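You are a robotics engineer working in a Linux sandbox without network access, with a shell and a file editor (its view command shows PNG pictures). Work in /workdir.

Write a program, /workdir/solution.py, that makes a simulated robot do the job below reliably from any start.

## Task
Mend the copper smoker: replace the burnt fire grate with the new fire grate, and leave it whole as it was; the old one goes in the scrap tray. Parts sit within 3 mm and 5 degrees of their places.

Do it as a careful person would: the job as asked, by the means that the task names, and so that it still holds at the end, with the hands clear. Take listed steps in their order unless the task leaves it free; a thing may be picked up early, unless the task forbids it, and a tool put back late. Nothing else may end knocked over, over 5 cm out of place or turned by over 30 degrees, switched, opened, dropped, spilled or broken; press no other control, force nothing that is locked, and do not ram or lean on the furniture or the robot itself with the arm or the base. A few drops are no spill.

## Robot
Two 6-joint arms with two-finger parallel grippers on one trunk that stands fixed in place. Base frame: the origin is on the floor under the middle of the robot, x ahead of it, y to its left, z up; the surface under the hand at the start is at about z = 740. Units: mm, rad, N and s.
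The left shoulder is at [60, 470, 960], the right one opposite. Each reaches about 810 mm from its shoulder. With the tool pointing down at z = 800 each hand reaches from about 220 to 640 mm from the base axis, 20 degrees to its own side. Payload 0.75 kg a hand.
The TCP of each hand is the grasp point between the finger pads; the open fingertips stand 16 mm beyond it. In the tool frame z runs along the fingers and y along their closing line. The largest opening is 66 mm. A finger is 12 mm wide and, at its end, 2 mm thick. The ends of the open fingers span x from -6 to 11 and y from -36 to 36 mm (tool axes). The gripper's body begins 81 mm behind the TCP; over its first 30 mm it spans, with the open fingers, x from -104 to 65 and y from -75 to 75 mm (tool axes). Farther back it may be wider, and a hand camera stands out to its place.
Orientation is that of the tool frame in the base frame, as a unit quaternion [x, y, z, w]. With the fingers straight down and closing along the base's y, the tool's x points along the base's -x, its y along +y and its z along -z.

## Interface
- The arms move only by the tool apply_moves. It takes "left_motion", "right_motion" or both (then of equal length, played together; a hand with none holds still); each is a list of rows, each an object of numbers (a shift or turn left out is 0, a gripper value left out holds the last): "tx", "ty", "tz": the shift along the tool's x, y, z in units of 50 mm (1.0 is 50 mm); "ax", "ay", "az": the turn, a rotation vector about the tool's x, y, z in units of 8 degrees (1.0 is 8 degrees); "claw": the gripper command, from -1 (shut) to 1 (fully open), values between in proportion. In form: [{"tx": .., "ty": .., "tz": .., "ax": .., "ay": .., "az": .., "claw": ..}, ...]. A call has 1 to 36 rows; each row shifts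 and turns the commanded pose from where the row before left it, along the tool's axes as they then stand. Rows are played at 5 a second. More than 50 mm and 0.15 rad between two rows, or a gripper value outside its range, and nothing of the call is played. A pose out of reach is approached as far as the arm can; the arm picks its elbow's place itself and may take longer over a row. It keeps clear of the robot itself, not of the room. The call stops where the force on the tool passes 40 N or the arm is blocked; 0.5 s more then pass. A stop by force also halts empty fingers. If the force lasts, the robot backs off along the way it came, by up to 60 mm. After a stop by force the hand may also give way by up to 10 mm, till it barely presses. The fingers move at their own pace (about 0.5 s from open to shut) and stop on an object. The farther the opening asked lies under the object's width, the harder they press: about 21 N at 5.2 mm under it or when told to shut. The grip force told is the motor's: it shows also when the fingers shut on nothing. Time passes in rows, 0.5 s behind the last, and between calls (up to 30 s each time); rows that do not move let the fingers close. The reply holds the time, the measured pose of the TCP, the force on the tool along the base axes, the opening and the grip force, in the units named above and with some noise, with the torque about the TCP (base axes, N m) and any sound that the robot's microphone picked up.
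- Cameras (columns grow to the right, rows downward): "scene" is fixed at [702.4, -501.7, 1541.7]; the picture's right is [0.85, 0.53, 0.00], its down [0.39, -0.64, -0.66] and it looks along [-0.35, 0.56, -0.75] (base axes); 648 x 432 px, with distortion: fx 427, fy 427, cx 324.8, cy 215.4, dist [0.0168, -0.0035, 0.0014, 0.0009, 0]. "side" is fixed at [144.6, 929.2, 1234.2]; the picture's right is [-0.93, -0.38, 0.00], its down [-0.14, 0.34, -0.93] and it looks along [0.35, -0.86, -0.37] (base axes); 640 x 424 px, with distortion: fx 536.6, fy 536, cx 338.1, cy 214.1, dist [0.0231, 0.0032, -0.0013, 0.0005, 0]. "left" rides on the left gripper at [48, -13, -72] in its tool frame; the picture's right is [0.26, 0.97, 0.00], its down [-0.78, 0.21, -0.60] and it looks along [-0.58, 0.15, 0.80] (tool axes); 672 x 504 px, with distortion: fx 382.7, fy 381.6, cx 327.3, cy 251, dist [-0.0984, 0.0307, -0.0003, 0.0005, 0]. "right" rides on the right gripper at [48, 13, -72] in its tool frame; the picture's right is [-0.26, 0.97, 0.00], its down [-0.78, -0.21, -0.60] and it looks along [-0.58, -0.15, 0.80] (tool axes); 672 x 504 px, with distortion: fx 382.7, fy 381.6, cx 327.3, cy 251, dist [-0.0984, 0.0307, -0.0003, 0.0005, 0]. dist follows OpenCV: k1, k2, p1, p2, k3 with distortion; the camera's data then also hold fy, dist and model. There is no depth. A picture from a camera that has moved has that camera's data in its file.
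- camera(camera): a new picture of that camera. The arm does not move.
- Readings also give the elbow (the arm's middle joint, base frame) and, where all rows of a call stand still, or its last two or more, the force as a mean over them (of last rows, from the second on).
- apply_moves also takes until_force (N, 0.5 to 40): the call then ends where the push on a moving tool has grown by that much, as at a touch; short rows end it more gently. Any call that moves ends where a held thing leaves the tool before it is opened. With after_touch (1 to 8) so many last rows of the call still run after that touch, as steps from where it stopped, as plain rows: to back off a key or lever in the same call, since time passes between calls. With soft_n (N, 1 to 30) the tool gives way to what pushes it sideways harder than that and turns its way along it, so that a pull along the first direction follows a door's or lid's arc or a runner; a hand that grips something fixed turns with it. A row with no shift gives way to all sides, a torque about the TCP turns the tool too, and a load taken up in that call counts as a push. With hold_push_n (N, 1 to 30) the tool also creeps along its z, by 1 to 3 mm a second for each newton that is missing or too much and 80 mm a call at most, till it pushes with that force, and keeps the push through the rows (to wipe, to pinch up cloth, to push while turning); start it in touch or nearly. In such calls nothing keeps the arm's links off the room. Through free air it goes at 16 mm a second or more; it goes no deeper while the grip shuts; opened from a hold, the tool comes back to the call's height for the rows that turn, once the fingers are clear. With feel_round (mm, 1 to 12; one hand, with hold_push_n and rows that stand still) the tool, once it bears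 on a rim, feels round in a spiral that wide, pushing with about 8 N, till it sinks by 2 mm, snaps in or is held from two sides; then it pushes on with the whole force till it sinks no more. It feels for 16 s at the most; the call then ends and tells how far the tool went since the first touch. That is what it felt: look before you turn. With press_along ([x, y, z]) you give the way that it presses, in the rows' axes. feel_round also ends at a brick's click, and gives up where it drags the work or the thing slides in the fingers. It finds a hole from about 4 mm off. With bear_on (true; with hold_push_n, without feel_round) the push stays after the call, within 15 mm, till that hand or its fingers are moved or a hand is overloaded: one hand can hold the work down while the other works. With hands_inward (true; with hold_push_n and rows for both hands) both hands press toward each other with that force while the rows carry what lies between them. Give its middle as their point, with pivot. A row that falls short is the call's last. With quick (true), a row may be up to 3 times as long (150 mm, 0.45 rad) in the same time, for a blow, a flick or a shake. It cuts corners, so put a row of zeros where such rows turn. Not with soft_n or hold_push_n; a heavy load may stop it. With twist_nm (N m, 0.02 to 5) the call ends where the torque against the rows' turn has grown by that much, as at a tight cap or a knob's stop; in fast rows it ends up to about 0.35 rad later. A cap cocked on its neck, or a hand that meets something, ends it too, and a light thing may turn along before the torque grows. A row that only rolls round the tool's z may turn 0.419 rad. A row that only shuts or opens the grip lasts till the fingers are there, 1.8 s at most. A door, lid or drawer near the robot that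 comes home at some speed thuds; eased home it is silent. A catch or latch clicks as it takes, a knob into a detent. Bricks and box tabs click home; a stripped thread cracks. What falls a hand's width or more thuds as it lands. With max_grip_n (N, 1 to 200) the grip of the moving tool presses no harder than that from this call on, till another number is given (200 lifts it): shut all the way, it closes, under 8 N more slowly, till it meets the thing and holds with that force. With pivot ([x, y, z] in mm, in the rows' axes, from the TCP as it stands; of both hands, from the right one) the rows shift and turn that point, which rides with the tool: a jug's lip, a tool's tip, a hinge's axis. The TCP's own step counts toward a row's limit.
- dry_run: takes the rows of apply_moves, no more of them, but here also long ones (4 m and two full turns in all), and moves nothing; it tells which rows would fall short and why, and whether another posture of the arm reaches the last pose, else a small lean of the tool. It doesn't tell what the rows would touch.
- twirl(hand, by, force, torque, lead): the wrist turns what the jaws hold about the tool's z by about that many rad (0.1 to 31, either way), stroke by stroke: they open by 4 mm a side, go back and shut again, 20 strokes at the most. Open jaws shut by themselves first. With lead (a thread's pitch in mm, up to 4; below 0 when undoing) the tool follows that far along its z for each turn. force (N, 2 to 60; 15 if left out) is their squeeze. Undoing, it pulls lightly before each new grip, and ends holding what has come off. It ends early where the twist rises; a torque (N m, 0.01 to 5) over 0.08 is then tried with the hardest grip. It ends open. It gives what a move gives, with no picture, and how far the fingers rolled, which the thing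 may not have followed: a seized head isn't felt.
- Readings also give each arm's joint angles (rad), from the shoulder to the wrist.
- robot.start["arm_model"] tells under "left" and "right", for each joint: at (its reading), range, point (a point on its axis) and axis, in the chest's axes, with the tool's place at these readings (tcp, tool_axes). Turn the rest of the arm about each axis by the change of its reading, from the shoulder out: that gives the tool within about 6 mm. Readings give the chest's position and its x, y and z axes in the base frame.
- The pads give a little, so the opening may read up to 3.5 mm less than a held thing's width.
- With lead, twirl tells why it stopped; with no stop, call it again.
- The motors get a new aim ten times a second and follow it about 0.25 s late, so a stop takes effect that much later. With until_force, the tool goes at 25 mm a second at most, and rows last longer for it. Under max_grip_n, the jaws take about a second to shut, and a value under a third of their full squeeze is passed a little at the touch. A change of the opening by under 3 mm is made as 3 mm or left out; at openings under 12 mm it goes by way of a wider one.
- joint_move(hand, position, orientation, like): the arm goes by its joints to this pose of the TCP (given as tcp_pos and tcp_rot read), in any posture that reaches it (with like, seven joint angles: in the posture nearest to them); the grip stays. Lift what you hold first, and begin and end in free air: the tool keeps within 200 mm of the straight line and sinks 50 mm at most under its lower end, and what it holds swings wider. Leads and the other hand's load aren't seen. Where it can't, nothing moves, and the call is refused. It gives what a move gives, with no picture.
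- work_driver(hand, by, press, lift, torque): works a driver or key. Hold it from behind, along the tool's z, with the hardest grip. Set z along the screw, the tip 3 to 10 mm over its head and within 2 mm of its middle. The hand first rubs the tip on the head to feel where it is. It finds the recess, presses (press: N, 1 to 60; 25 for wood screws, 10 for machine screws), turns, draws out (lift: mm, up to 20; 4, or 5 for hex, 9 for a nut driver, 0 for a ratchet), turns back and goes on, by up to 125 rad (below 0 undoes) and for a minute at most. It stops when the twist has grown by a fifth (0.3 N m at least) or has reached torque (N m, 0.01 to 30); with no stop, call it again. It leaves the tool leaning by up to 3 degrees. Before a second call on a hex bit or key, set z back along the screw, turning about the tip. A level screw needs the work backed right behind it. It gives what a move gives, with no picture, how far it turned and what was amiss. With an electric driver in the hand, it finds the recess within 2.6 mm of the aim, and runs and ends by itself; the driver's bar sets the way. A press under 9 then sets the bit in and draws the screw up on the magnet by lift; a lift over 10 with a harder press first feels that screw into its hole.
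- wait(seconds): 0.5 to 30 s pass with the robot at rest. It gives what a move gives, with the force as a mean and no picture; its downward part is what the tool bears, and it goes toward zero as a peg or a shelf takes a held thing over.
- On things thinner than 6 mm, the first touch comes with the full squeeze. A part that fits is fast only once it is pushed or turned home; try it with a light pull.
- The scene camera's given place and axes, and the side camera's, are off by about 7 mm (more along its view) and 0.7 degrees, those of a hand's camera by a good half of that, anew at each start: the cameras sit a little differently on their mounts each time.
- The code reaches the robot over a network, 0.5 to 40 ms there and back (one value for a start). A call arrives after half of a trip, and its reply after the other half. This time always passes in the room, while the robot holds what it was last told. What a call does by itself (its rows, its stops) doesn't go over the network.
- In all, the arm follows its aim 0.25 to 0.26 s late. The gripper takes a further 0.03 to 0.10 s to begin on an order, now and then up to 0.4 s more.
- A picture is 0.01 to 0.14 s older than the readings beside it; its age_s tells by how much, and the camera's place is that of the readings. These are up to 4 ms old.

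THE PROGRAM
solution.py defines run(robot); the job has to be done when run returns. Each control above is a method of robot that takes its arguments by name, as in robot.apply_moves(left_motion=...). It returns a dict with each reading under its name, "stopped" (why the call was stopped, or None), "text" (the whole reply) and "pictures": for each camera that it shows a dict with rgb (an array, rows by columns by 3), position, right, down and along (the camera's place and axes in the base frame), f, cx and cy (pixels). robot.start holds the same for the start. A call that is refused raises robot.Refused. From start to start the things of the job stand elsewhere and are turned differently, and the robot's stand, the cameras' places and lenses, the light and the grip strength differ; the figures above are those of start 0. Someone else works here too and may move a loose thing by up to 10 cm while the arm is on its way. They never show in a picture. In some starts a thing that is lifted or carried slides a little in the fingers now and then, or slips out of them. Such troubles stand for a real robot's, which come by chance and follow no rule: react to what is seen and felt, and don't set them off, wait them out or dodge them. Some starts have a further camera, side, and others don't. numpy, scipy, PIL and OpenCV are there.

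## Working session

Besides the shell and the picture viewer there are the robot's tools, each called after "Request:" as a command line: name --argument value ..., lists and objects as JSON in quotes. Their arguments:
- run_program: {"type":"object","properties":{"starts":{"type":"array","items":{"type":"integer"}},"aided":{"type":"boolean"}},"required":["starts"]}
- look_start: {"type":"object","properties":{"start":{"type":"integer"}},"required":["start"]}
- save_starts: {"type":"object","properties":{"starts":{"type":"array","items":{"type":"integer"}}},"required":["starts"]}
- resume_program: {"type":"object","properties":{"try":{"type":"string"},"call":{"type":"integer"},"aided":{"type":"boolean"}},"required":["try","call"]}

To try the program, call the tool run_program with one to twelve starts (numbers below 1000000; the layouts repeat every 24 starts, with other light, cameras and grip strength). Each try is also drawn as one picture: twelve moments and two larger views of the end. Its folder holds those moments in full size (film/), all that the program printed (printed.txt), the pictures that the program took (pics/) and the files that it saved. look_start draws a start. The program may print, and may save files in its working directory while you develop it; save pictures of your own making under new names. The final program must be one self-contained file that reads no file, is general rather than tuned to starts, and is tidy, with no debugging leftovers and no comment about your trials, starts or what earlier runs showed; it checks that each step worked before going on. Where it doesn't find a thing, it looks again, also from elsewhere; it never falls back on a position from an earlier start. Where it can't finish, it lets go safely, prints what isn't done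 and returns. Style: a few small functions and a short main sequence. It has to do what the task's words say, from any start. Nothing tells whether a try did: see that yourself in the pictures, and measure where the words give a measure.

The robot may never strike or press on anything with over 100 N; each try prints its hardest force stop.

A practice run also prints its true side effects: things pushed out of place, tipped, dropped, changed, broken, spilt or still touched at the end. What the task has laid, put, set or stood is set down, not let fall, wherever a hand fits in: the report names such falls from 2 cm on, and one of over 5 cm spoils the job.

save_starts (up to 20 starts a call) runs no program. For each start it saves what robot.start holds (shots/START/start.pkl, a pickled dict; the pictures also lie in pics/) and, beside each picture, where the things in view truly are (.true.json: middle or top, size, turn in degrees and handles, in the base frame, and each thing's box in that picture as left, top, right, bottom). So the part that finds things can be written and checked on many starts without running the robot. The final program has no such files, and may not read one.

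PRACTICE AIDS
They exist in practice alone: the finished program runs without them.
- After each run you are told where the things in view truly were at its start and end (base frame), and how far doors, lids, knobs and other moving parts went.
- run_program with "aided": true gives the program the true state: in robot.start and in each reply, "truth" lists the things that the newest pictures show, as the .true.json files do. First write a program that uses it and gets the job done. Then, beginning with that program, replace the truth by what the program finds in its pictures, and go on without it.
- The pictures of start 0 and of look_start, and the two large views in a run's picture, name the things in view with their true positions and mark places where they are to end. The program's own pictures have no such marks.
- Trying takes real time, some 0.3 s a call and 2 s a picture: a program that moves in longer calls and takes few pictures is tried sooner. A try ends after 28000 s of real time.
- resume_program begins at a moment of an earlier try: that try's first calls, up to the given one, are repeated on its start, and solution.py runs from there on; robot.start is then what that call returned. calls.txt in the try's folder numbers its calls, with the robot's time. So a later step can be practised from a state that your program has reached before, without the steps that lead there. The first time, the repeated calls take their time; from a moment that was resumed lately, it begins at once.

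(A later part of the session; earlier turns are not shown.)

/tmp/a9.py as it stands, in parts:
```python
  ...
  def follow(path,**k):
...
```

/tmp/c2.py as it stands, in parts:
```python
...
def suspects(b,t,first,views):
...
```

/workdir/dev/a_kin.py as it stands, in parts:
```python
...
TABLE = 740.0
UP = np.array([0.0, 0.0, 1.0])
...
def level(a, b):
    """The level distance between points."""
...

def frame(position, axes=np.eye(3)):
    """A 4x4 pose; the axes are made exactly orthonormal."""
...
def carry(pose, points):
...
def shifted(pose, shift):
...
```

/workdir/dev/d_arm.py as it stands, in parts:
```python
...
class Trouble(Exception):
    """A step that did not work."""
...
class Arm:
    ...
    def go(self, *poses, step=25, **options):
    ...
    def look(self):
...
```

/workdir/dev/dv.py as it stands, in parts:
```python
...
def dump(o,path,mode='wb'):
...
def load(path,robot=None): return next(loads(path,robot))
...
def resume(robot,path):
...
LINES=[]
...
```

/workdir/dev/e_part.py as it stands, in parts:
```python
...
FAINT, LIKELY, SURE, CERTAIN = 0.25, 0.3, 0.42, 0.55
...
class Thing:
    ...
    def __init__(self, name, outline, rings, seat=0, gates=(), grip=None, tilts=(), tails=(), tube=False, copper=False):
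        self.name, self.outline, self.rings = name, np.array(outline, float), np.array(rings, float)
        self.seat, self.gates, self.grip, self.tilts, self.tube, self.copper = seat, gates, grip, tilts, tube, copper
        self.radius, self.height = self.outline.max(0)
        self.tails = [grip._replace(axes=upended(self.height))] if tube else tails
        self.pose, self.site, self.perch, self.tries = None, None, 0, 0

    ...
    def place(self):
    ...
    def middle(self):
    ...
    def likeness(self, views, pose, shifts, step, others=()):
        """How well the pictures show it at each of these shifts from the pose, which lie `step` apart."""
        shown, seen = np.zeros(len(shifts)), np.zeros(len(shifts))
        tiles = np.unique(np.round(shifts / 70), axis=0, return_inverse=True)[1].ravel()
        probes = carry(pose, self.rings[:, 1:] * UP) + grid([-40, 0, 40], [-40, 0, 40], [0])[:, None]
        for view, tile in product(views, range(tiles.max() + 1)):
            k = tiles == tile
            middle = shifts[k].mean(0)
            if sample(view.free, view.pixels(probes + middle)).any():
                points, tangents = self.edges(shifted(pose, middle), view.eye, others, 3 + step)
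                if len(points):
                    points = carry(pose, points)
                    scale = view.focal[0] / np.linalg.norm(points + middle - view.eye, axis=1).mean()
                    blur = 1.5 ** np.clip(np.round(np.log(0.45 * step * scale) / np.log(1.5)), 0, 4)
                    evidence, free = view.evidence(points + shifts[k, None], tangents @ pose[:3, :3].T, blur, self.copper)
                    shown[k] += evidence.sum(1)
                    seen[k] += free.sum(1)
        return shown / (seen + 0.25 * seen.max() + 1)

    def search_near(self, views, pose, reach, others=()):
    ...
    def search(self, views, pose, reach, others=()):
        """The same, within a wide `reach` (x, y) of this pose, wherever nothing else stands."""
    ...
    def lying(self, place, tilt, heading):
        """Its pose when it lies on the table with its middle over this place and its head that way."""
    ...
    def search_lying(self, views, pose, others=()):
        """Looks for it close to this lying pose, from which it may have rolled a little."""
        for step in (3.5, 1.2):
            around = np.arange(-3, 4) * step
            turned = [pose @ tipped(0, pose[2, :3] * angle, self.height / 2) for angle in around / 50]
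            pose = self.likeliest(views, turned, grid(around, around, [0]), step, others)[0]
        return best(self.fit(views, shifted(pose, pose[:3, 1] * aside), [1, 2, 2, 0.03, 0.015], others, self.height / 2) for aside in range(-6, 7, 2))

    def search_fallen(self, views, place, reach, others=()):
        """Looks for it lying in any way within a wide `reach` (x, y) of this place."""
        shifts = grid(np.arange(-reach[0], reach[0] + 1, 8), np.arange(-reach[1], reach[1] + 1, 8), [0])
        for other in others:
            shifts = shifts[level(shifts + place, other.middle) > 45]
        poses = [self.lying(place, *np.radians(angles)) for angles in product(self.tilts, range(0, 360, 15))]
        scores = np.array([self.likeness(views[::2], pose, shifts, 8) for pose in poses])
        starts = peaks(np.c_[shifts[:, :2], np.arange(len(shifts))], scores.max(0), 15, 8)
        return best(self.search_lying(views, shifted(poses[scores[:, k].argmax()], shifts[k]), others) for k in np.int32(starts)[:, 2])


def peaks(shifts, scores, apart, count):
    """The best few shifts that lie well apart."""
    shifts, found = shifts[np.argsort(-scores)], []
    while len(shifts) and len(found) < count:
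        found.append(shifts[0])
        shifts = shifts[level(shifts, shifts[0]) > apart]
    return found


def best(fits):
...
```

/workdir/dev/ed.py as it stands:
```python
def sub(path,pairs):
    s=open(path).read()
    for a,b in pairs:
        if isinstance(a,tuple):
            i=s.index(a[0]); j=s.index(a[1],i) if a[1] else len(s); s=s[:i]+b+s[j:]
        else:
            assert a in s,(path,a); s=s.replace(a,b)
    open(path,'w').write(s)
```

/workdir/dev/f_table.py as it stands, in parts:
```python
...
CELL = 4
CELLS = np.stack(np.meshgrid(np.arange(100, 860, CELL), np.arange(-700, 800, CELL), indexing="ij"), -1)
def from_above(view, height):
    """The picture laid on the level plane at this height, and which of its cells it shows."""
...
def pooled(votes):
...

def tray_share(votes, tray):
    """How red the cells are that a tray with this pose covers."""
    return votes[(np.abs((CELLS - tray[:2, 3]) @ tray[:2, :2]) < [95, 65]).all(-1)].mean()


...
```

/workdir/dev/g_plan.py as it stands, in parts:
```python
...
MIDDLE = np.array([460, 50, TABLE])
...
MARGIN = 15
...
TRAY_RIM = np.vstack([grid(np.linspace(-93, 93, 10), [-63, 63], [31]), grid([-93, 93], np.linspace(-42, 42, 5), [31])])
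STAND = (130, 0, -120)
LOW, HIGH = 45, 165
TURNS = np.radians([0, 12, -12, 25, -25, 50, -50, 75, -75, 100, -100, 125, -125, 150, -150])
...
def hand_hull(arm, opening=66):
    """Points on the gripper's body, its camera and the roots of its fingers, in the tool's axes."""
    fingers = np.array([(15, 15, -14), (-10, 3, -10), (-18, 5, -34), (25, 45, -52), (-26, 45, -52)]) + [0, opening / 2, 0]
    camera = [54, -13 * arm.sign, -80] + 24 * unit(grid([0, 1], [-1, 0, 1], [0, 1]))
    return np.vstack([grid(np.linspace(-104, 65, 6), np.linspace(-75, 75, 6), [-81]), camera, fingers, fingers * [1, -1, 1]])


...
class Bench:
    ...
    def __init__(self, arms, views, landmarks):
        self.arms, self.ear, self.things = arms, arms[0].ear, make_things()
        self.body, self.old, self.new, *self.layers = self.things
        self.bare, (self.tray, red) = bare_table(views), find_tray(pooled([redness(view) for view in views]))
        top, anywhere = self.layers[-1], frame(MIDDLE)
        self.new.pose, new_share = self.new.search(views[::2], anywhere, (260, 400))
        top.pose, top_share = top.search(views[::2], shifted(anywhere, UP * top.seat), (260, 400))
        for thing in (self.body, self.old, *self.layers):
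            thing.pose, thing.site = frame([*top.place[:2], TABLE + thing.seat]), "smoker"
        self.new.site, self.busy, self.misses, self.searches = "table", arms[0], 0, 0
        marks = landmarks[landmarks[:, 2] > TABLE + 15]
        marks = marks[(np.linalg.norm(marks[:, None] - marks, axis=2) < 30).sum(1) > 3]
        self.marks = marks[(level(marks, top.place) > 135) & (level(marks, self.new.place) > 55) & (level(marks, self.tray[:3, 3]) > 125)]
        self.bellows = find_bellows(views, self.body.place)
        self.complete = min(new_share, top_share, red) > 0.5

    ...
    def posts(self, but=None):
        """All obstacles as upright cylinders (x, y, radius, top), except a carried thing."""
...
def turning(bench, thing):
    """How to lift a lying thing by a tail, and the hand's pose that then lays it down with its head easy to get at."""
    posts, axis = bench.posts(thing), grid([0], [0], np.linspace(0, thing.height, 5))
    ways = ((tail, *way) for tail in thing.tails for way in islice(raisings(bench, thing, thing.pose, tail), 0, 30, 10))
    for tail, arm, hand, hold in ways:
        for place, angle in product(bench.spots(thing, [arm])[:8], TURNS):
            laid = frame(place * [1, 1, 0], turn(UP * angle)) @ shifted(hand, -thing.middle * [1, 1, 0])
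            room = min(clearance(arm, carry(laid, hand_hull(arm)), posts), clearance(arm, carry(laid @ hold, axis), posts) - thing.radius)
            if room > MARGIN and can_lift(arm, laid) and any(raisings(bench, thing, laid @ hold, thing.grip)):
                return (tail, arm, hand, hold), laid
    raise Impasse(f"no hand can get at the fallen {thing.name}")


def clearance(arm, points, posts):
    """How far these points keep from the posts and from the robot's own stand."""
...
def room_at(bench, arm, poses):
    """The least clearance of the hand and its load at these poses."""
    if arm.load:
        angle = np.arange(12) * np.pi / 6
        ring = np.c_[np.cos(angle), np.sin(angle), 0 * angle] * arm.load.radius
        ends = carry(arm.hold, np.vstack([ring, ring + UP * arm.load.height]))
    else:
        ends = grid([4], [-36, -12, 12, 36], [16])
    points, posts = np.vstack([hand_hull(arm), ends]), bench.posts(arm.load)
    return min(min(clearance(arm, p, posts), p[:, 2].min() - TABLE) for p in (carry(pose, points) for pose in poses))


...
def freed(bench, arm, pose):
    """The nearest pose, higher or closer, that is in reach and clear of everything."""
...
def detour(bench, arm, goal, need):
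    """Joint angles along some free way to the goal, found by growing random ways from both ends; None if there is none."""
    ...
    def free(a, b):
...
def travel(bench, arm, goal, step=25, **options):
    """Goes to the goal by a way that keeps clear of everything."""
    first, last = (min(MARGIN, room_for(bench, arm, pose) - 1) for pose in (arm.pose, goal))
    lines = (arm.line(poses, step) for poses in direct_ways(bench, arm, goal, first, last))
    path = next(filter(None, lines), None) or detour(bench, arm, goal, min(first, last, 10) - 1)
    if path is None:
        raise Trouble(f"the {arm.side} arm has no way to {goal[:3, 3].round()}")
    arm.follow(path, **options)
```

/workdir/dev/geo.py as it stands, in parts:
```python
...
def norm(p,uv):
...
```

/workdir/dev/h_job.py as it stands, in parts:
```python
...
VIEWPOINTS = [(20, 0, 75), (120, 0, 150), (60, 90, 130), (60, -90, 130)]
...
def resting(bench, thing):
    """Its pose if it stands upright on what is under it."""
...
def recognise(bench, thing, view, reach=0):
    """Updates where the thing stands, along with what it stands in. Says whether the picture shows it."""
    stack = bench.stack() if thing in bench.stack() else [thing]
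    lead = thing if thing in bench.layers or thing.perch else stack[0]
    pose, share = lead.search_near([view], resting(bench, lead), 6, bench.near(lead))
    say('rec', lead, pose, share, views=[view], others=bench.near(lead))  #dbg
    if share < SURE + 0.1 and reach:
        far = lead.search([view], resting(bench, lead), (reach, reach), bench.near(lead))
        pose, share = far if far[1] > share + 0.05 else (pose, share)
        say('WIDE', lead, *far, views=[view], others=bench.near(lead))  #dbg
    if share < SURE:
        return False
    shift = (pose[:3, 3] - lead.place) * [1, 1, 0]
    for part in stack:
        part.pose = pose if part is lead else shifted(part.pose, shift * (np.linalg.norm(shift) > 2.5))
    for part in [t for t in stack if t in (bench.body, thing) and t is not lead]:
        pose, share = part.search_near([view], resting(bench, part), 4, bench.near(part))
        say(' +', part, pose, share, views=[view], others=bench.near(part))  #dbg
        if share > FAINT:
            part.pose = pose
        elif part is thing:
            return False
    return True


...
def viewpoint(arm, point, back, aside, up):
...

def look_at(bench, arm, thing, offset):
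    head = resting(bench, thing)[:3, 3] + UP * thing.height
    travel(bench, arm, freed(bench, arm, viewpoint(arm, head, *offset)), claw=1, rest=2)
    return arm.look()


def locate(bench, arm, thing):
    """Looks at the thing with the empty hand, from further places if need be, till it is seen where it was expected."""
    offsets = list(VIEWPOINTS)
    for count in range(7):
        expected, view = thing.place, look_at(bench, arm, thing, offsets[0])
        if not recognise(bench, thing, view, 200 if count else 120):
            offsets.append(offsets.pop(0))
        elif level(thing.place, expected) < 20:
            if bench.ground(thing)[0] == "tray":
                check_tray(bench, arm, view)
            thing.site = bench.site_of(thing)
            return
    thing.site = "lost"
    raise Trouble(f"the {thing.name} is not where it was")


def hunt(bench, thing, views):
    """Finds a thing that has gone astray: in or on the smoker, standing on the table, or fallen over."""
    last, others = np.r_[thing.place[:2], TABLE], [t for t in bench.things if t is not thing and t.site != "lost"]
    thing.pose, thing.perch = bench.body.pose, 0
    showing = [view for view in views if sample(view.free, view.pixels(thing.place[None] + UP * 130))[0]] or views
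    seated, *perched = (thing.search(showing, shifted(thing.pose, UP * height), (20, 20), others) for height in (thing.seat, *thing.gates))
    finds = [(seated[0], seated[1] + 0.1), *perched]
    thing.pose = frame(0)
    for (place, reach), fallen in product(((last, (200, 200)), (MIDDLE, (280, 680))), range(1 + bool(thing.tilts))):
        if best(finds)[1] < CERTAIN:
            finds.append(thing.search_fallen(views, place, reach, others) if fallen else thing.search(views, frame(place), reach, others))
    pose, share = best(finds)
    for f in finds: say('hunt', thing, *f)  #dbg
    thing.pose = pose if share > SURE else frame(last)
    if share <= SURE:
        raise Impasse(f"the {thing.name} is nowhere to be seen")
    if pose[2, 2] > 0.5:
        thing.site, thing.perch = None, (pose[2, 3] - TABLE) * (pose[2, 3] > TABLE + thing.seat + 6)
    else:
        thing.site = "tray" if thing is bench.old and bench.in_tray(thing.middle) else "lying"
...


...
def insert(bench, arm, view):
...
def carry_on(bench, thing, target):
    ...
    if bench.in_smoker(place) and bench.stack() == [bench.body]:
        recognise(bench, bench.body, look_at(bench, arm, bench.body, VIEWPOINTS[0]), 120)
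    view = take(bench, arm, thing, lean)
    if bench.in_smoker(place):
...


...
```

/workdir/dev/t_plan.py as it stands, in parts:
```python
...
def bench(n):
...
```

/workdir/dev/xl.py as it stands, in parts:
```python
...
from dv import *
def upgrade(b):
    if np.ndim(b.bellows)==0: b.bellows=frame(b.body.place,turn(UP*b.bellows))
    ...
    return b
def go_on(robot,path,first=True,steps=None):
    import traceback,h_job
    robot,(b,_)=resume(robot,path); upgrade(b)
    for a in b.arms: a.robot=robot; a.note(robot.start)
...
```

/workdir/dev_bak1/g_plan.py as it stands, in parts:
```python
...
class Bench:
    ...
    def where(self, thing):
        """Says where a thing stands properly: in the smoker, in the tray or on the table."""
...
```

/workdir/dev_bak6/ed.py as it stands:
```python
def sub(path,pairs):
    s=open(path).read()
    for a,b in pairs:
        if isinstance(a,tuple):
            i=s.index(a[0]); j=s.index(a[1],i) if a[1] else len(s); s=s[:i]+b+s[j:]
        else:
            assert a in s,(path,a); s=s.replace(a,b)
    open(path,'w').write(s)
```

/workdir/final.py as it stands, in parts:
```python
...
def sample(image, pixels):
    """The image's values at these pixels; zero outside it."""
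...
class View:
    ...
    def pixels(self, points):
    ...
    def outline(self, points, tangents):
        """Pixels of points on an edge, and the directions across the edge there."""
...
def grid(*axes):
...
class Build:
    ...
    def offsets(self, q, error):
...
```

```bash
cd /workdir; cat > /tmp/e4.py <<'E'
from ed import sub
sub('/workdir/dev/e_part.py',[
(('    def search_fallen(','def peaks('),'''    def search_fallen(self, views, places, others=()):
        """Looks for it lying in any way with its middle over one of these places."""
        shifts = np.insert(places, 2, 0, axis=1)
        for other in others:
            shifts = shifts[level(shifts, other.middle) > 45]
        poses = [self.lying(np.zeros(2), *np.radians(angles)) for angles in product(self.tilts, range(0, 360, 15))]
        scores = np.array([self.likeness(views, pose, shifts, 5.5) for pose in poses])
        starts = peaks(np.c_[shifts[:, :2], np.arange(len(shifts))], scores.max(0), 20, 10)
        return best(self.search_lying(views, shifted(poses[scores[:, k].argmax()], shifts[k]), others) for k in np.int32(starts)[:, 2])


'''),
('''        self.pose, self.site, self.perch, self.tries =''','''        girths = [(self.outline[self.outline[:, 1] > z - 25, 0].max(), z) for z in np.linspace(0, self.height, 4)]
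        self.hull = np.array([(r * np.cos(angle), r * np.sin(angle), z) for r, z in girths for angle in np.arange(12) * np.pi / 6])
        self.pose, self.site, self.perch, self.tries ='''),
])
sub('/workdir/dev/f_table.py',[
('''def tray_share(''','''def changes(first, views):
    """For each cell: up to 1 where the views differ from the first ones taken from the same places, down to -1 where they agree."""
    votes = []
    for eye, before, seen_before in first:
        colour, seen = from_above(min(views, key=lambda view: np.linalg.norm(view.eye - eye)), TABLE + 15)
        change, seen = np.log((colour + 10.0) / (before + 10.0)), seen & seen_before
        votes.append(seen * np.where(np.abs(change - np.median(change[seen], axis=0)).max(2) > 0.12, 1, -1))
    return pooled(votes)


def tray_share('''),
])
sub('/workdir/dev/g_plan.py',[
('''"""Points on the gripper's body, its camera and the roots of its fingers, in the tool's axes."""''','''"""Points on the wrist, the gripper's body, its camera and the roots of its fingers, in the tool's axes."""'''),
('''    return np.vstack([grid(np.linspace(-104, 65, 6), np.linspace(-75, 75, 6), [-81]), camera, fingers, fingers * [1, -1, 1]])
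''','''    return np.vstack([HOUSING, camera, fingers, fingers * [1, -1, 1]])
'''),
('''STAND = (130, 0, -120)
''','''HOUSING = np.vstack([grid(np.linspace(-104, 65, 6), np.linspace(-75, 75, 6), [-81]), grid([-104, -20, 65], [-40, 40], [-120]),
                     grid([-35, 35], [-35, 35], [-160, -200, -235])])
STAND = (130, 0, -120)
'''),
('''        top, anywhere = self.layers[-1], frame(MIDDLE)
''','''        self.first = [(view.eye, *from_above(view, TABLE + 15)) for view in views]
        top, anywhere = self.layers[-1], frame(MIDDLE)
'''),
(('''    if arm.load:
        angle = np.arange(12)''','''    points, posts = np.vstack([hand_hull(arm), ends])'''),'''    ends = carry(arm.hold, arm.load.hull) if arm.load else grid([4], [-36, -12, 12, 36], [16])
'''),
('''    posts, axis = bench.posts(thing), grid([0], [0], np.linspace(0, thing.height, 5))
''',''),
('''            room = min(clearance(arm, carry(laid, hand_hull(arm)), posts), clearance(arm, carry(laid @ hold, axis), posts) - thing.radius)
''','''            room = clearance(arm, carry(laid, np.vstack([hand_hull(arm), carry(hold, thing.hull)])), bench.posts(thing))
'''),
(('''    path = next(filter(None, lines), None) or detour''',None),'''    path = next(filter(None, lines), None)
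    if path is None and first < 3:
        arm.go(freed(bench, arm, arm.pose), step=7)
        first = MARGIN
    path = path or detour(bench, arm, goal, max(min(first, last, 10) - 1, 1))
    if path is None:
        raise Trouble(f"the {arm.side} arm has no way to {goal[:3, 3].round()}")
    arm.follow(path, **options)
'''),
])
sub('/workdir/dev/h_job.py',[
('far[1] > share + 0.05 else','far[1] > max(share + 0.05, CERTAIN) else'),
('''def hunt(bench, thing, views):''','''def suspects(bench, views, last, others):
    """Places on the table near the last one, or near a change that the other things do not account for."""
    changed = (changes(bench.first, views) >= 0) & (np.abs(CELLS - MIDDLE[:2]) < [270, 680]).all(-1)
    for other in others:
        changed &= level(CELLS, other.place) > other.radius + 22
    away = cv2.distanceTransform(1 - cv2.erode(np.uint8(changed), np.ones((4, 4))), cv2.DIST_L2, 5) * CELL
    return CELLS[::2, ::2][np.minimum(away, level(CELLS, last) - 40)[::2, ::2] < 56]


def hunt(bench, thing, views):'''),
(('''    for (place, reach), fallen in product''','''    pose, share = best(finds)'''),'''    for place, reach in ((last, (200, 200)), (MIDDLE, (280, 680))):
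        if best(finds)[1] < CERTAIN:
            finds.append(thing.search(views, frame(place), reach, others))
    if best(finds)[1] < CERTAIN and thing.tilts:
        finds.append(thing.search_fallen(views, suspects(bench, views, last, others), others))
'''),
('''        recognise(bench, bench.body, look_at(bench, arm, bench.body, VIEWPOINTS[0]), 120)
''','''        locate(bench, arm, bench.body)
'''),
(('def look_at(','def locate('),''),
('''        expected, view = thing.place, look_at(bench, arm, thing, offsets[0])
''','''        expected, head = thing.place, resting(bench, thing)[:3, 3] + UP * thing.height
        travel(bench, arm, freed(bench, arm, viewpoint(arm, head, *offsets[0])), claw=1, rest=2)
        view = arm.look()
'''),
])
sub('/workdir/dev/xl.py',[
("def upgrade(b):","def upgrade(b,survey=None):\n    if survey: b.first=[(v.eye,*from_above(v,TABLE+15)) for v in load(f'/workdir/runs/{survey}/survey2.pkl')[0]]"),
("def go_on(robot,path,first=True,steps=None):","def go_on(robot,path,first=True,steps=None,survey=None):"),
("resume(robot,path); upgrade(b)","resume(robot,path); upgrade(b,survey)"),
])
E
./py /tmp/e4.py; grep -n "def level" -A3 dev/a_kin.py; cat > /tmp/d1.py <<'E'
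from xl import *
import sys,time,dv,os
os.makedirs('/tmp/w',exist_ok=True); os.chdir('/tmp/w')
CASES=[('076_start101','077_start101/stock2',2,(390,645)),('076_start101','077_start101/stock3',2,(390,645)),('076_start101','077_start101/stock1',1,(224,79)),('075_start95','075_start95/stock1',2,(350.7,-93.5)),
('038_start57','045_start57/stock1',3,(432,642)),('038_start61','047_start61/stock1',4,(326,695)),('029_start40','055_start40/stock1',2,(424,-265)),('038_start62','061_start62/stock1',6,(428,251)),('076_start101','076_start101/stock1',1,(224,79)),('076_start101','077_start101/stock4',2,(390,645))]
for sv,name,k,mid in CASES[int(sys.argv[1])::2]:
    views,b=load(f'/workdir/runs/{name}.pkl'); upgrade(b,sv); t=b.things[k]; t.site='lost'; dv.LINES.clear(); t0=time.time()
    try: hunt(b,t,views)
    except Trouble as e: print(e)
    print(name,mid,t.site,t.middle.round(),[l.split()[-1] for l in dv.LINES],f'{time.time()-t0:.0f}s',flush=True)
E
(OMP_NUM_THREADS=1 ./py /tmp/d1.py 1 > /tmp/d1_1.txt 2>&1 &); (OMP_NUM_THREADS=1 ./py /tmp/d1.py 0 > /tmp/d1_0.txt 2>&1 &); sleep 570; cat /tmp/d1_?.txt
```

```text
24:def level(a, b):
25-    """The level distance between points."""
26-    return np.linalg.norm(np.asarray(a)[..., :2] - np.asarray(b)[..., :2], axis=-1)
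27-
the new grate is nowhere to be seen
077_start101/stock2 (390, 645) lost [522. 479. 810.] ['0.17', '0.08', '0.08', '0.22', '0.17', '0.28'] 499s
the new grate is nowhere to be seen
077_start101/stock3 (390, 645) lost [522. 479. 810.] ['0.17', '0.09', '0.07', '0.22', '0.18', '0.29'] 472s
```

```bash
cd /workdir; pkill -f d1.py; cat > /tmp/d2.py <<'E'
from xl import *
import sys,time,dv,os
views,b=load(f'/workdir/runs/077_start101/stock2.pkl'); upgrade(b,'076_start101'); t=b.new
last=np.r_[t.place[:2],TABLE]; others=[o for o in b.things if o is not t]; t.pose=frame(0)
places=suspects(b,views,last,others); print(len(places),places.dtype)
shifts=np.insert(places,2,0,axis=1)
for other in others: shifts=shifts[level(shifts,other.middle)>45]
poses=[t.lying(np.zeros(2),*np.radians(a)) for a in product(t.tilts,range(0,360,15))]
t0=time.time(); scores=np.array([t.likeness(views,p,shifts,5.5) for p in poses]); print(time.time()-t0)
dump((shifts,scores),'/tmp/d2.pkl')
for s in peaks(np.c_[shifts[:,:2],np.arange(len(shifts))],scores.max(0),20,14):
    k=int(s[2]); print(shifts[k],divmod(scores[:,k].argmax(),24),scores[:,k].max().round(3))
print(scores.max(0)[level(shifts,[392,644])<12].max())
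E
./py /tmp/d2.py
```

```text
4158 int64
178.22757697105408
[460 -52   0] (np.int64(0), np.int64(11)) 0.309
[452 -84   0] (np.int64(0), np.int64(10)) 0.297
[468 -28   0] (np.int64(0), np.int64(10)) 0.293
[476  -4   0] (np.int64(0), np.int64(11)) 0.287
[ 524 -172    0] (np.int64(1), np.int64(22)) 0.283
[ 452 -156    0] (np.int64(0), np.int64(17)) 0.283
[ 460 -180    0] (np.int64(1), np.int64(16)) 0.275
[ 468 -100    0] (np.int64(0), np.int64(10)) 0.274
[444 -36   0] (np.int64(1), np.int64(23)) 0.272
[492 -44   0] (np.int64(0), np.int64(10)) 0.272
[492  12   0] (np.int64(0), np.int64(10)) 0.271
[428 -92   0] (np.int64(1), np.int64(23)) 0.269
[ 444 -108    0] (np.int64(1), np.int64(9)) 0.266
[476 -68   0] (np.int64(0), np.int64(10)) 0.265
0.1629843664284356
```

```bash
cd /workdir; cat > /tmp/e5.py <<'E'
from ed import sub
sub('/workdir/dev/e_part.py',[
('shown, seen = np.zeros(len(shifts)), np.zeros(len(shifts))','shown, seen, whole = np.zeros(len(shifts)), np.zeros(len(shifts)), 0'),
('''                    seen[k] += free.sum(1)
        return shown / (seen + 0.25 * seen.max() + 1)''','''                    seen[k] += free.sum(1)
                    whole = max(whole, len(points))
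        return shown / (seen + min(0.25 * seen.max(), 1.25 * whole) + 1)'''),
('''        for step in (3.5, 1.2):
''','''        views = showing(views, carry(pose, UP * self.height / 2))[:7]
        for step in (3.5, 1.2):
'''),
('scores.max(0), 20, 10)','scores.max(0), 35, 16)'),
('''def peaks(''','''def showing(views, point):
    """The views that show this point or its surroundings, the nearest first; all of them if none does."""
    around = point + grid([-35, 35], [-35, 35], [0])
    chosen = [view for view in views if sample(view.free, view.pixels(around)).mean() > 0.4]
    return sorted(chosen or views, key=lambda view: np.linalg.norm(view.eye - point))


def peaks('''),
])
sub('/workdir/dev/h_job.py',[
('''    showing = [view for view in views if sample(view.free, view.pixels(thing.place[None] + UP * 130))[0]] or views
    seated, *perched = (thing.search(showing, shifted''','''    close = showing(views, thing.place + UP * 130)[:14]
    seated, *perched = (thing.search(close, shifted'''),
])
E
./py /tmp/e5.py; (OMP_NUM_THREADS=1 ./py /tmp/d1.py 1 > /tmp/d1_1.txt 2>&1 &); (OMP_NUM_THREADS=1 ./py /tmp/d1.py 0 > /tmp/d1_0.txt 2>&1 &); sleep 575; cat /tmp/d1_?.txt
```

```text
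077_start101/stock2 (390, 645) lying [389. 643. 765.] ['0.16', '0.07', '0.07', '0.22', '0.22', '0.58'] 311s
077_start101/stock1 (224, 79) lying [222.  75. 764.] ['0.19', '0.16', '0.21', '0.24', '0.24', '0.70'] 232s
077_start101/stock3 (390, 645) lying [389. 643. 765.] ['0.17', '0.07', '0.06', '0.22', '0.23', '0.61'] 309s
075_start95/stock1 (350.7, -93.5) lying [351. -93. 764.] ['0.20', '0.15', '0.27', '0.29', '0.29', '0.46'] 206s
```

```bash
cd /workdir; cat dev/t_plan.py | head -60; cat dev/mock.py | head -60; ls lay | head -30 | tr '\n' ' '; sleep 420; cat /tmp/d1_?.txt
```

```text
import sys,time,glob
from g_plan import *
from dv import *
from mock import mock_arms
def bench(n):
    b,im,pl,T,run=load(f'/workdir/lay/{n}.pkl'); b.arms=mock_arms(n); b.busy=b.arms[0]; b.bellows=frame(b.body.place,turn(UP*np.radians(T['copper smoker']['yaw'])))
    th=make_things()
    for x,y in zip(th,b.things): x.pose,x.site=y.pose,y.site
    b.things=th; b.body,b.old,b.new,*b.layers=th
    for a in b.arms: a.go(a.home)
    return b,im
def play(b,im=None,move=True,shake=None):
    px=lambda p:(int((798-p[1])/2),int((858-p[0])/2)); out=''; arms=b.arms
    try:
      for count in range(30):
        step=b.next_step()
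        if step is None: return True,out
        if shake and shake(b,count,step[0]): out+='~'
        th,target=step
        arm,lean,goal=b.plan(th,target); out+=f'{th.name[:3]}:{arm.side[0]}{np.degrees(lean):.0f}'
        hold=grasp(arm,th.grip,lean)
        h0,h1=b.heading(arm,th,th.place,hold),b.heading(arm,th,goal,hold)
        if move:
            for a in arms:
                if a is not arm: travel(b,a,a.around(300,12,1090))
            g=hand_for(hold,th.place,h0); travel(b,arm,shifted(g,UP*HOVER)); arm.go(g)
            arm.load,arm.hold=th,hold
            arm.go(shifted(g,UP*(th.gates[0]-th.seat+15 if th.site=='smoker' else LOW)))
            g=hand_for(hold,goal,h1); arm.path=[]; travel(b,arm,shifted(g,UP*(th.gates[0]-th.seat+15 if b.in_smoker(goal) else LOW)))
            out+=f'^{max((arm.chain.forward(q)[0]@arm.hold)[2,3] for q in arm.path)-740:.0f}'
            arm.go(g); arm.load=None; arm.go(shifted(g,UP*HOVER))
        out+=' '; th.pose=frame(goal)
        if th is b.layers[-1]: b.ear.latched=b.in_smoker(goal)
        th.site=b.site_of(th)
        if im is not None:
            cv2.circle(im,px(goal),int(th.radius/2),(0,255,0) if arm.side=='left' else (0,0,255),1)
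            if level(goal,b.body.place)>5: cv2.putText(im,th.name[:3],(px(goal)[0]-12,px(goal)[1]+4),0,.4,(255,0,0))
    except Trouble as e: out+=' TROUBLE '+str(e)
    return False,out
if __name__=='__main__':
  ims=[]
  for n in map(int,sys.argv[2:]):
    b,im=bench(n); t0=time.time()
    im=cv2.resize(im[::-1,::-1,::-1],None,fx=2,fy=2); px=lambda p:(int((798-p[1])/2),int((858-p[0])/2))
    im[cv2.resize(np.uint8(b.bare[::-1,::-1]==0),None,fx=2,fy=2)>0]//=2
    for q in b.marks: cv2.circle(im,px(q),1,(255,0,255),-1)
    ok,out=play(b,im); cv2.putText(im,str(n),(90,60),0,.8,(0,255,255),2)
    print(n,ok,out,round(time.time()-t0,1),flush=True); ims.append(im[40:360,80:660])
  ims+=[ims[0]*0]*(-len(ims)%3)
  cv2.imwrite(f'/workdir/v/{sys.argv[1]}.png',np.vstack([np.hstack(ims[i:i+3]) for i in range(0,len(ims),3)]))
"""kinematic stand-in for the robot (no pictures)"""
import pickle
from d_arm import *
class Mock:
    class Refused(Exception): pass
    def __init__(s,n):
        s.start=pickle.load(open(f'/workdir/shots/{n}/start.pkl','rb')); s.r={k:v for k,v in s.start.items()}; s.r['stopped']=None; s.arms={}; s.n=0
def mock_arms(n):
    m=Mock(n)
    def play(self,aims,claw=None,rest=1,**k):
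        self.aim=aims[-1]; self.q=self.aim-self.friction.state[:,0]; self.path=getattr(self,'path',[])+list(aims); return True
    Arm.play=play; Arm.anchor=lambda s:setattr(s,'aim',s.q); Friction.learn=lambda *a:None
    ear=Ear(); arms=Arm(m,'left',ear),Arm(m,'right',ear)
    for a in arms: a.friction.state*=0
    return arms
0.pkl 1.pkl 10.pkl 11.pkl 12.pkl 13.pkl 14.pkl 15.pkl 16.pkl 17.pkl 18.pkl 19.pkl 2.pkl 20.pkl 21.pkl 22.pkl 23.pkl 3.pkl 4.pkl 5.pkl 6.pkl 7.pkl 8.pkl 9.pkl 077_start101/stock2 (390, 645) lying [389. 643. 765.] ['0.16', '0.07', '0.07', '0.22', '0.22', '0.58'] 311s
077_start101/stock1 (224, 79) lying [222.  75. 764.] ['0.19', '0.16', '0.21', '0.24', '0.24', '0.70'] 232s
045_start57/stock1 (432, 642) lying [434. 640. 778.] ['0.30', '0.15', '0.21', '0.17', '0.26', '0.85'] 137s
055_start40/stock1 (424, -265) lying [ 417. -268.  779.] ['0.10', '0.16', '0.16', '0.25', '0.25', '0.45'] 147s
076_start101/stock1 (224, 79) lying [222.  76. 764.] ['0.19', '0.16', '0.28', '0.23', '0.23', '0.70'] 168s
077_start101/stock3 (390, 645) lying [389. 643. 765.] ['0.17', '0.07', '0.06', '0.22', '0.23', '0.61'] 309s
075_start95/stock1 (350.7, -93.5) lying [351. -93. 764.] ['0.20', '0.15', '0.27', '0.29', '0.29', '0.46'] 206s
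047_start61/stock1 (326, 695) lying [327. 696. 768.] ['0.20', '0.10', '0.16', '0.16', '0.66'] 168s
061_start62/stock1 (428, 251) lying [429. 251. 777.] ['0.30', '0.13', '0.20', '0.19', '0.22', '0.72'] 223s
```

```bash
cd /workdir && wc -l dev/*.py && ps aux | grep python | head
```

```text
    96 dev/a_kin.py
   151 dev/b_see.py
    83 dev/ba.py
    23 dev/build.py
   152 dev/c_cal.py
   137 dev/c_cal_old.py
   241 dev/d_arm.py
    80 dev/dv.py
   225 dev/e_part.py
     8 dev/ed.py
    77 dev/f_table.py
    18 dev/fing0.py
    25 dev/fing1.py
    72 dev/fing2.py
    58 dev/fing3.py
   326 dev/g_plan.py
    31 dev/geo.py
   478 dev/h_job.py
    11 dev/hy.py
     9 dev/hy2.py
    47 dev/i_main.py
    52 dev/kin.py
    25 dev/kin2.py
    53 dev/meas.py
    15 dev/mock.py
    15 dev/plot.py
    12 dev/sol_run.py
    43 dev/t_cal.py
    63 dev/t_dims.py
    27 dev/t_false.py
    12 dev/t_feat.py
    12 dev/t_feat2.py
    11 dev/t_find.py
    40 dev/t_fits.py
    22 dev/t_fric.py
    22 dev/t_hold2.py
    14 dev/t_hunt2.py
    18 dev/t_lay.py
    21 dev/t_lin.py
    18 dev/t_lin2.py
    21 dev/t_lin3.py
    12 dev/t_ly.py
    22 dev/t_mc.py
    21 dev/t_mc2.py
    33 dev/t_mc3.py
    11 dev/t_mem.py
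    11 dev/t_mk.py
    50 dev/t_plan.py
    11 dev/t_plane.py
    14 dev/t_refit.py
    11 dev/t_scale.py
    18 dev/t_side.py
    13 dev/t_stiff.py
    12 dev/t_tab.py
    10 dev/t_view.py
    19 dev/t_z.py
    49 dev/x.py
    55 dev/xl.py
  3236 total
agent    19305  0.0  0.0   4320  2676 ?        S    23:11   0:00 grep python
```

```bash
cd /workdir && kill 19256; cat dev/t_plan.py; ls /tmp/d1*; tail -20 /tmp/d1*.txt /tmp/d1*.log 2>/dev/null | head -60
```

```text
import sys,time,glob
from g_plan import *
from dv import *
from mock import mock_arms
def bench(n):
    b,im,pl,T,run=load(f'/workdir/lay/{n}.pkl'); b.arms=mock_arms(n); b.busy=b.arms[0]; b.bellows=frame(b.body.place,turn(UP*np.radians(T['copper smoker']['yaw'])))
    th=make_things()
    for x,y in zip(th,b.things): x.pose,x.site=y.pose,y.site
    b.things=th; b.body,b.old,b.new,*b.layers=th
    for a in b.arms: a.go(a.home)
    return b,im
def play(b,im=None,move=True,shake=None):
    px=lambda p:(int((798-p[1])/2),int((858-p[0])/2)); out=''; arms=b.arms
    try:
      for count in range(30):
        step=b.next_step()
        if step is None: return True,out
        if shake and shake(b,count,step[0]): out+='~'
        th,target=step
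        arm,lean,goal=b.plan(th,target); out+=f'{th.name[:3]}:{arm.side[0]}{np.degrees(lean):.0f}'
        hold=grasp(arm,th.grip,lean)
        h0,h1=b.heading(arm,th,th.place,hold),b.heading(arm,th,goal,hold)
        if move:
            for a in arms:
                if a is not arm: travel(b,a,a.around(300,12,1090))
            g=hand_for(hold,th.place,h0); travel(b,arm,shifted(g,UP*HOVER)); arm.go(g)
            arm.load,arm.hold=th,hold
            arm.go(shifted(g,UP*(th.gates[0]-th.seat+15 if th.site=='smoker' else LOW)))
            g=hand_for(hold,goal,h1); arm.path=[]; travel(b,arm,shifted(g,UP*(th.gates[0]-th.seat+15 if b.in_smoker(goal) else LOW)))
            out+=f'^{max((arm.chain.forward(q)[0]@arm.hold)[2,3] for q in arm.path)-740:.0f}'
            arm.go(g); arm.load=None; arm.go(shifted(g,UP*HOVER))
        out+=' '; th.pose=frame(goal)
        if th is b.layers[-1]: b.ear.latched=b.in_smoker(goal)
        th.site=b.site_of(th)
        if im is not None:
            cv2.circle(im,px(goal),int(th.radius/2),(0,255,0) if arm.side=='left' else (0,0,255),1)
            if level(goal,b.body.place)>5: cv2.putText(im,th.name[:3],(px(goal)[0]-12,px(goal)[1]+4),0,.4,(255,0,0))
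    except Trouble as e: out+=' TROUBLE '+str(e)
    return False,out
if __name__=='__main__':
  ims=[]
  for n in map(int,sys.argv[2:]):
    b,im=bench(n); t0=time.time()
    im=cv2.resize(im[::-1,::-1,::-1],None,fx=2,fy=2); px=lambda p:(int((798-p[1])/2),int((858-p[0])/2))
    im[cv2.resize(np.uint8(b.bare[::-1,::-1]==0),None,fx=2,fy=2)>0]//=2
    for q in b.marks: cv2.circle(im,px(q),1,(255,0,255),-1)
    ok,out=play(b,im); cv2.putText(im,str(n),(90,60),0,.8,(0,255,255),2)
    print(n,ok,out,round(time.time()-t0,1),flush=True); ims.append(im[40:360,80:660])
  ims+=[ims[0]*0]*(-len(ims)%3)
  cv2.imwrite(f'/workdir/v/{sys.argv[1]}.png',np.vstack([np.hstack(ims[i:i+3]) for i in range(0,len(ims),3)]))
/tmp/d1.py
/tmp/d1_0.txt
/tmp/d1_1.txt
```

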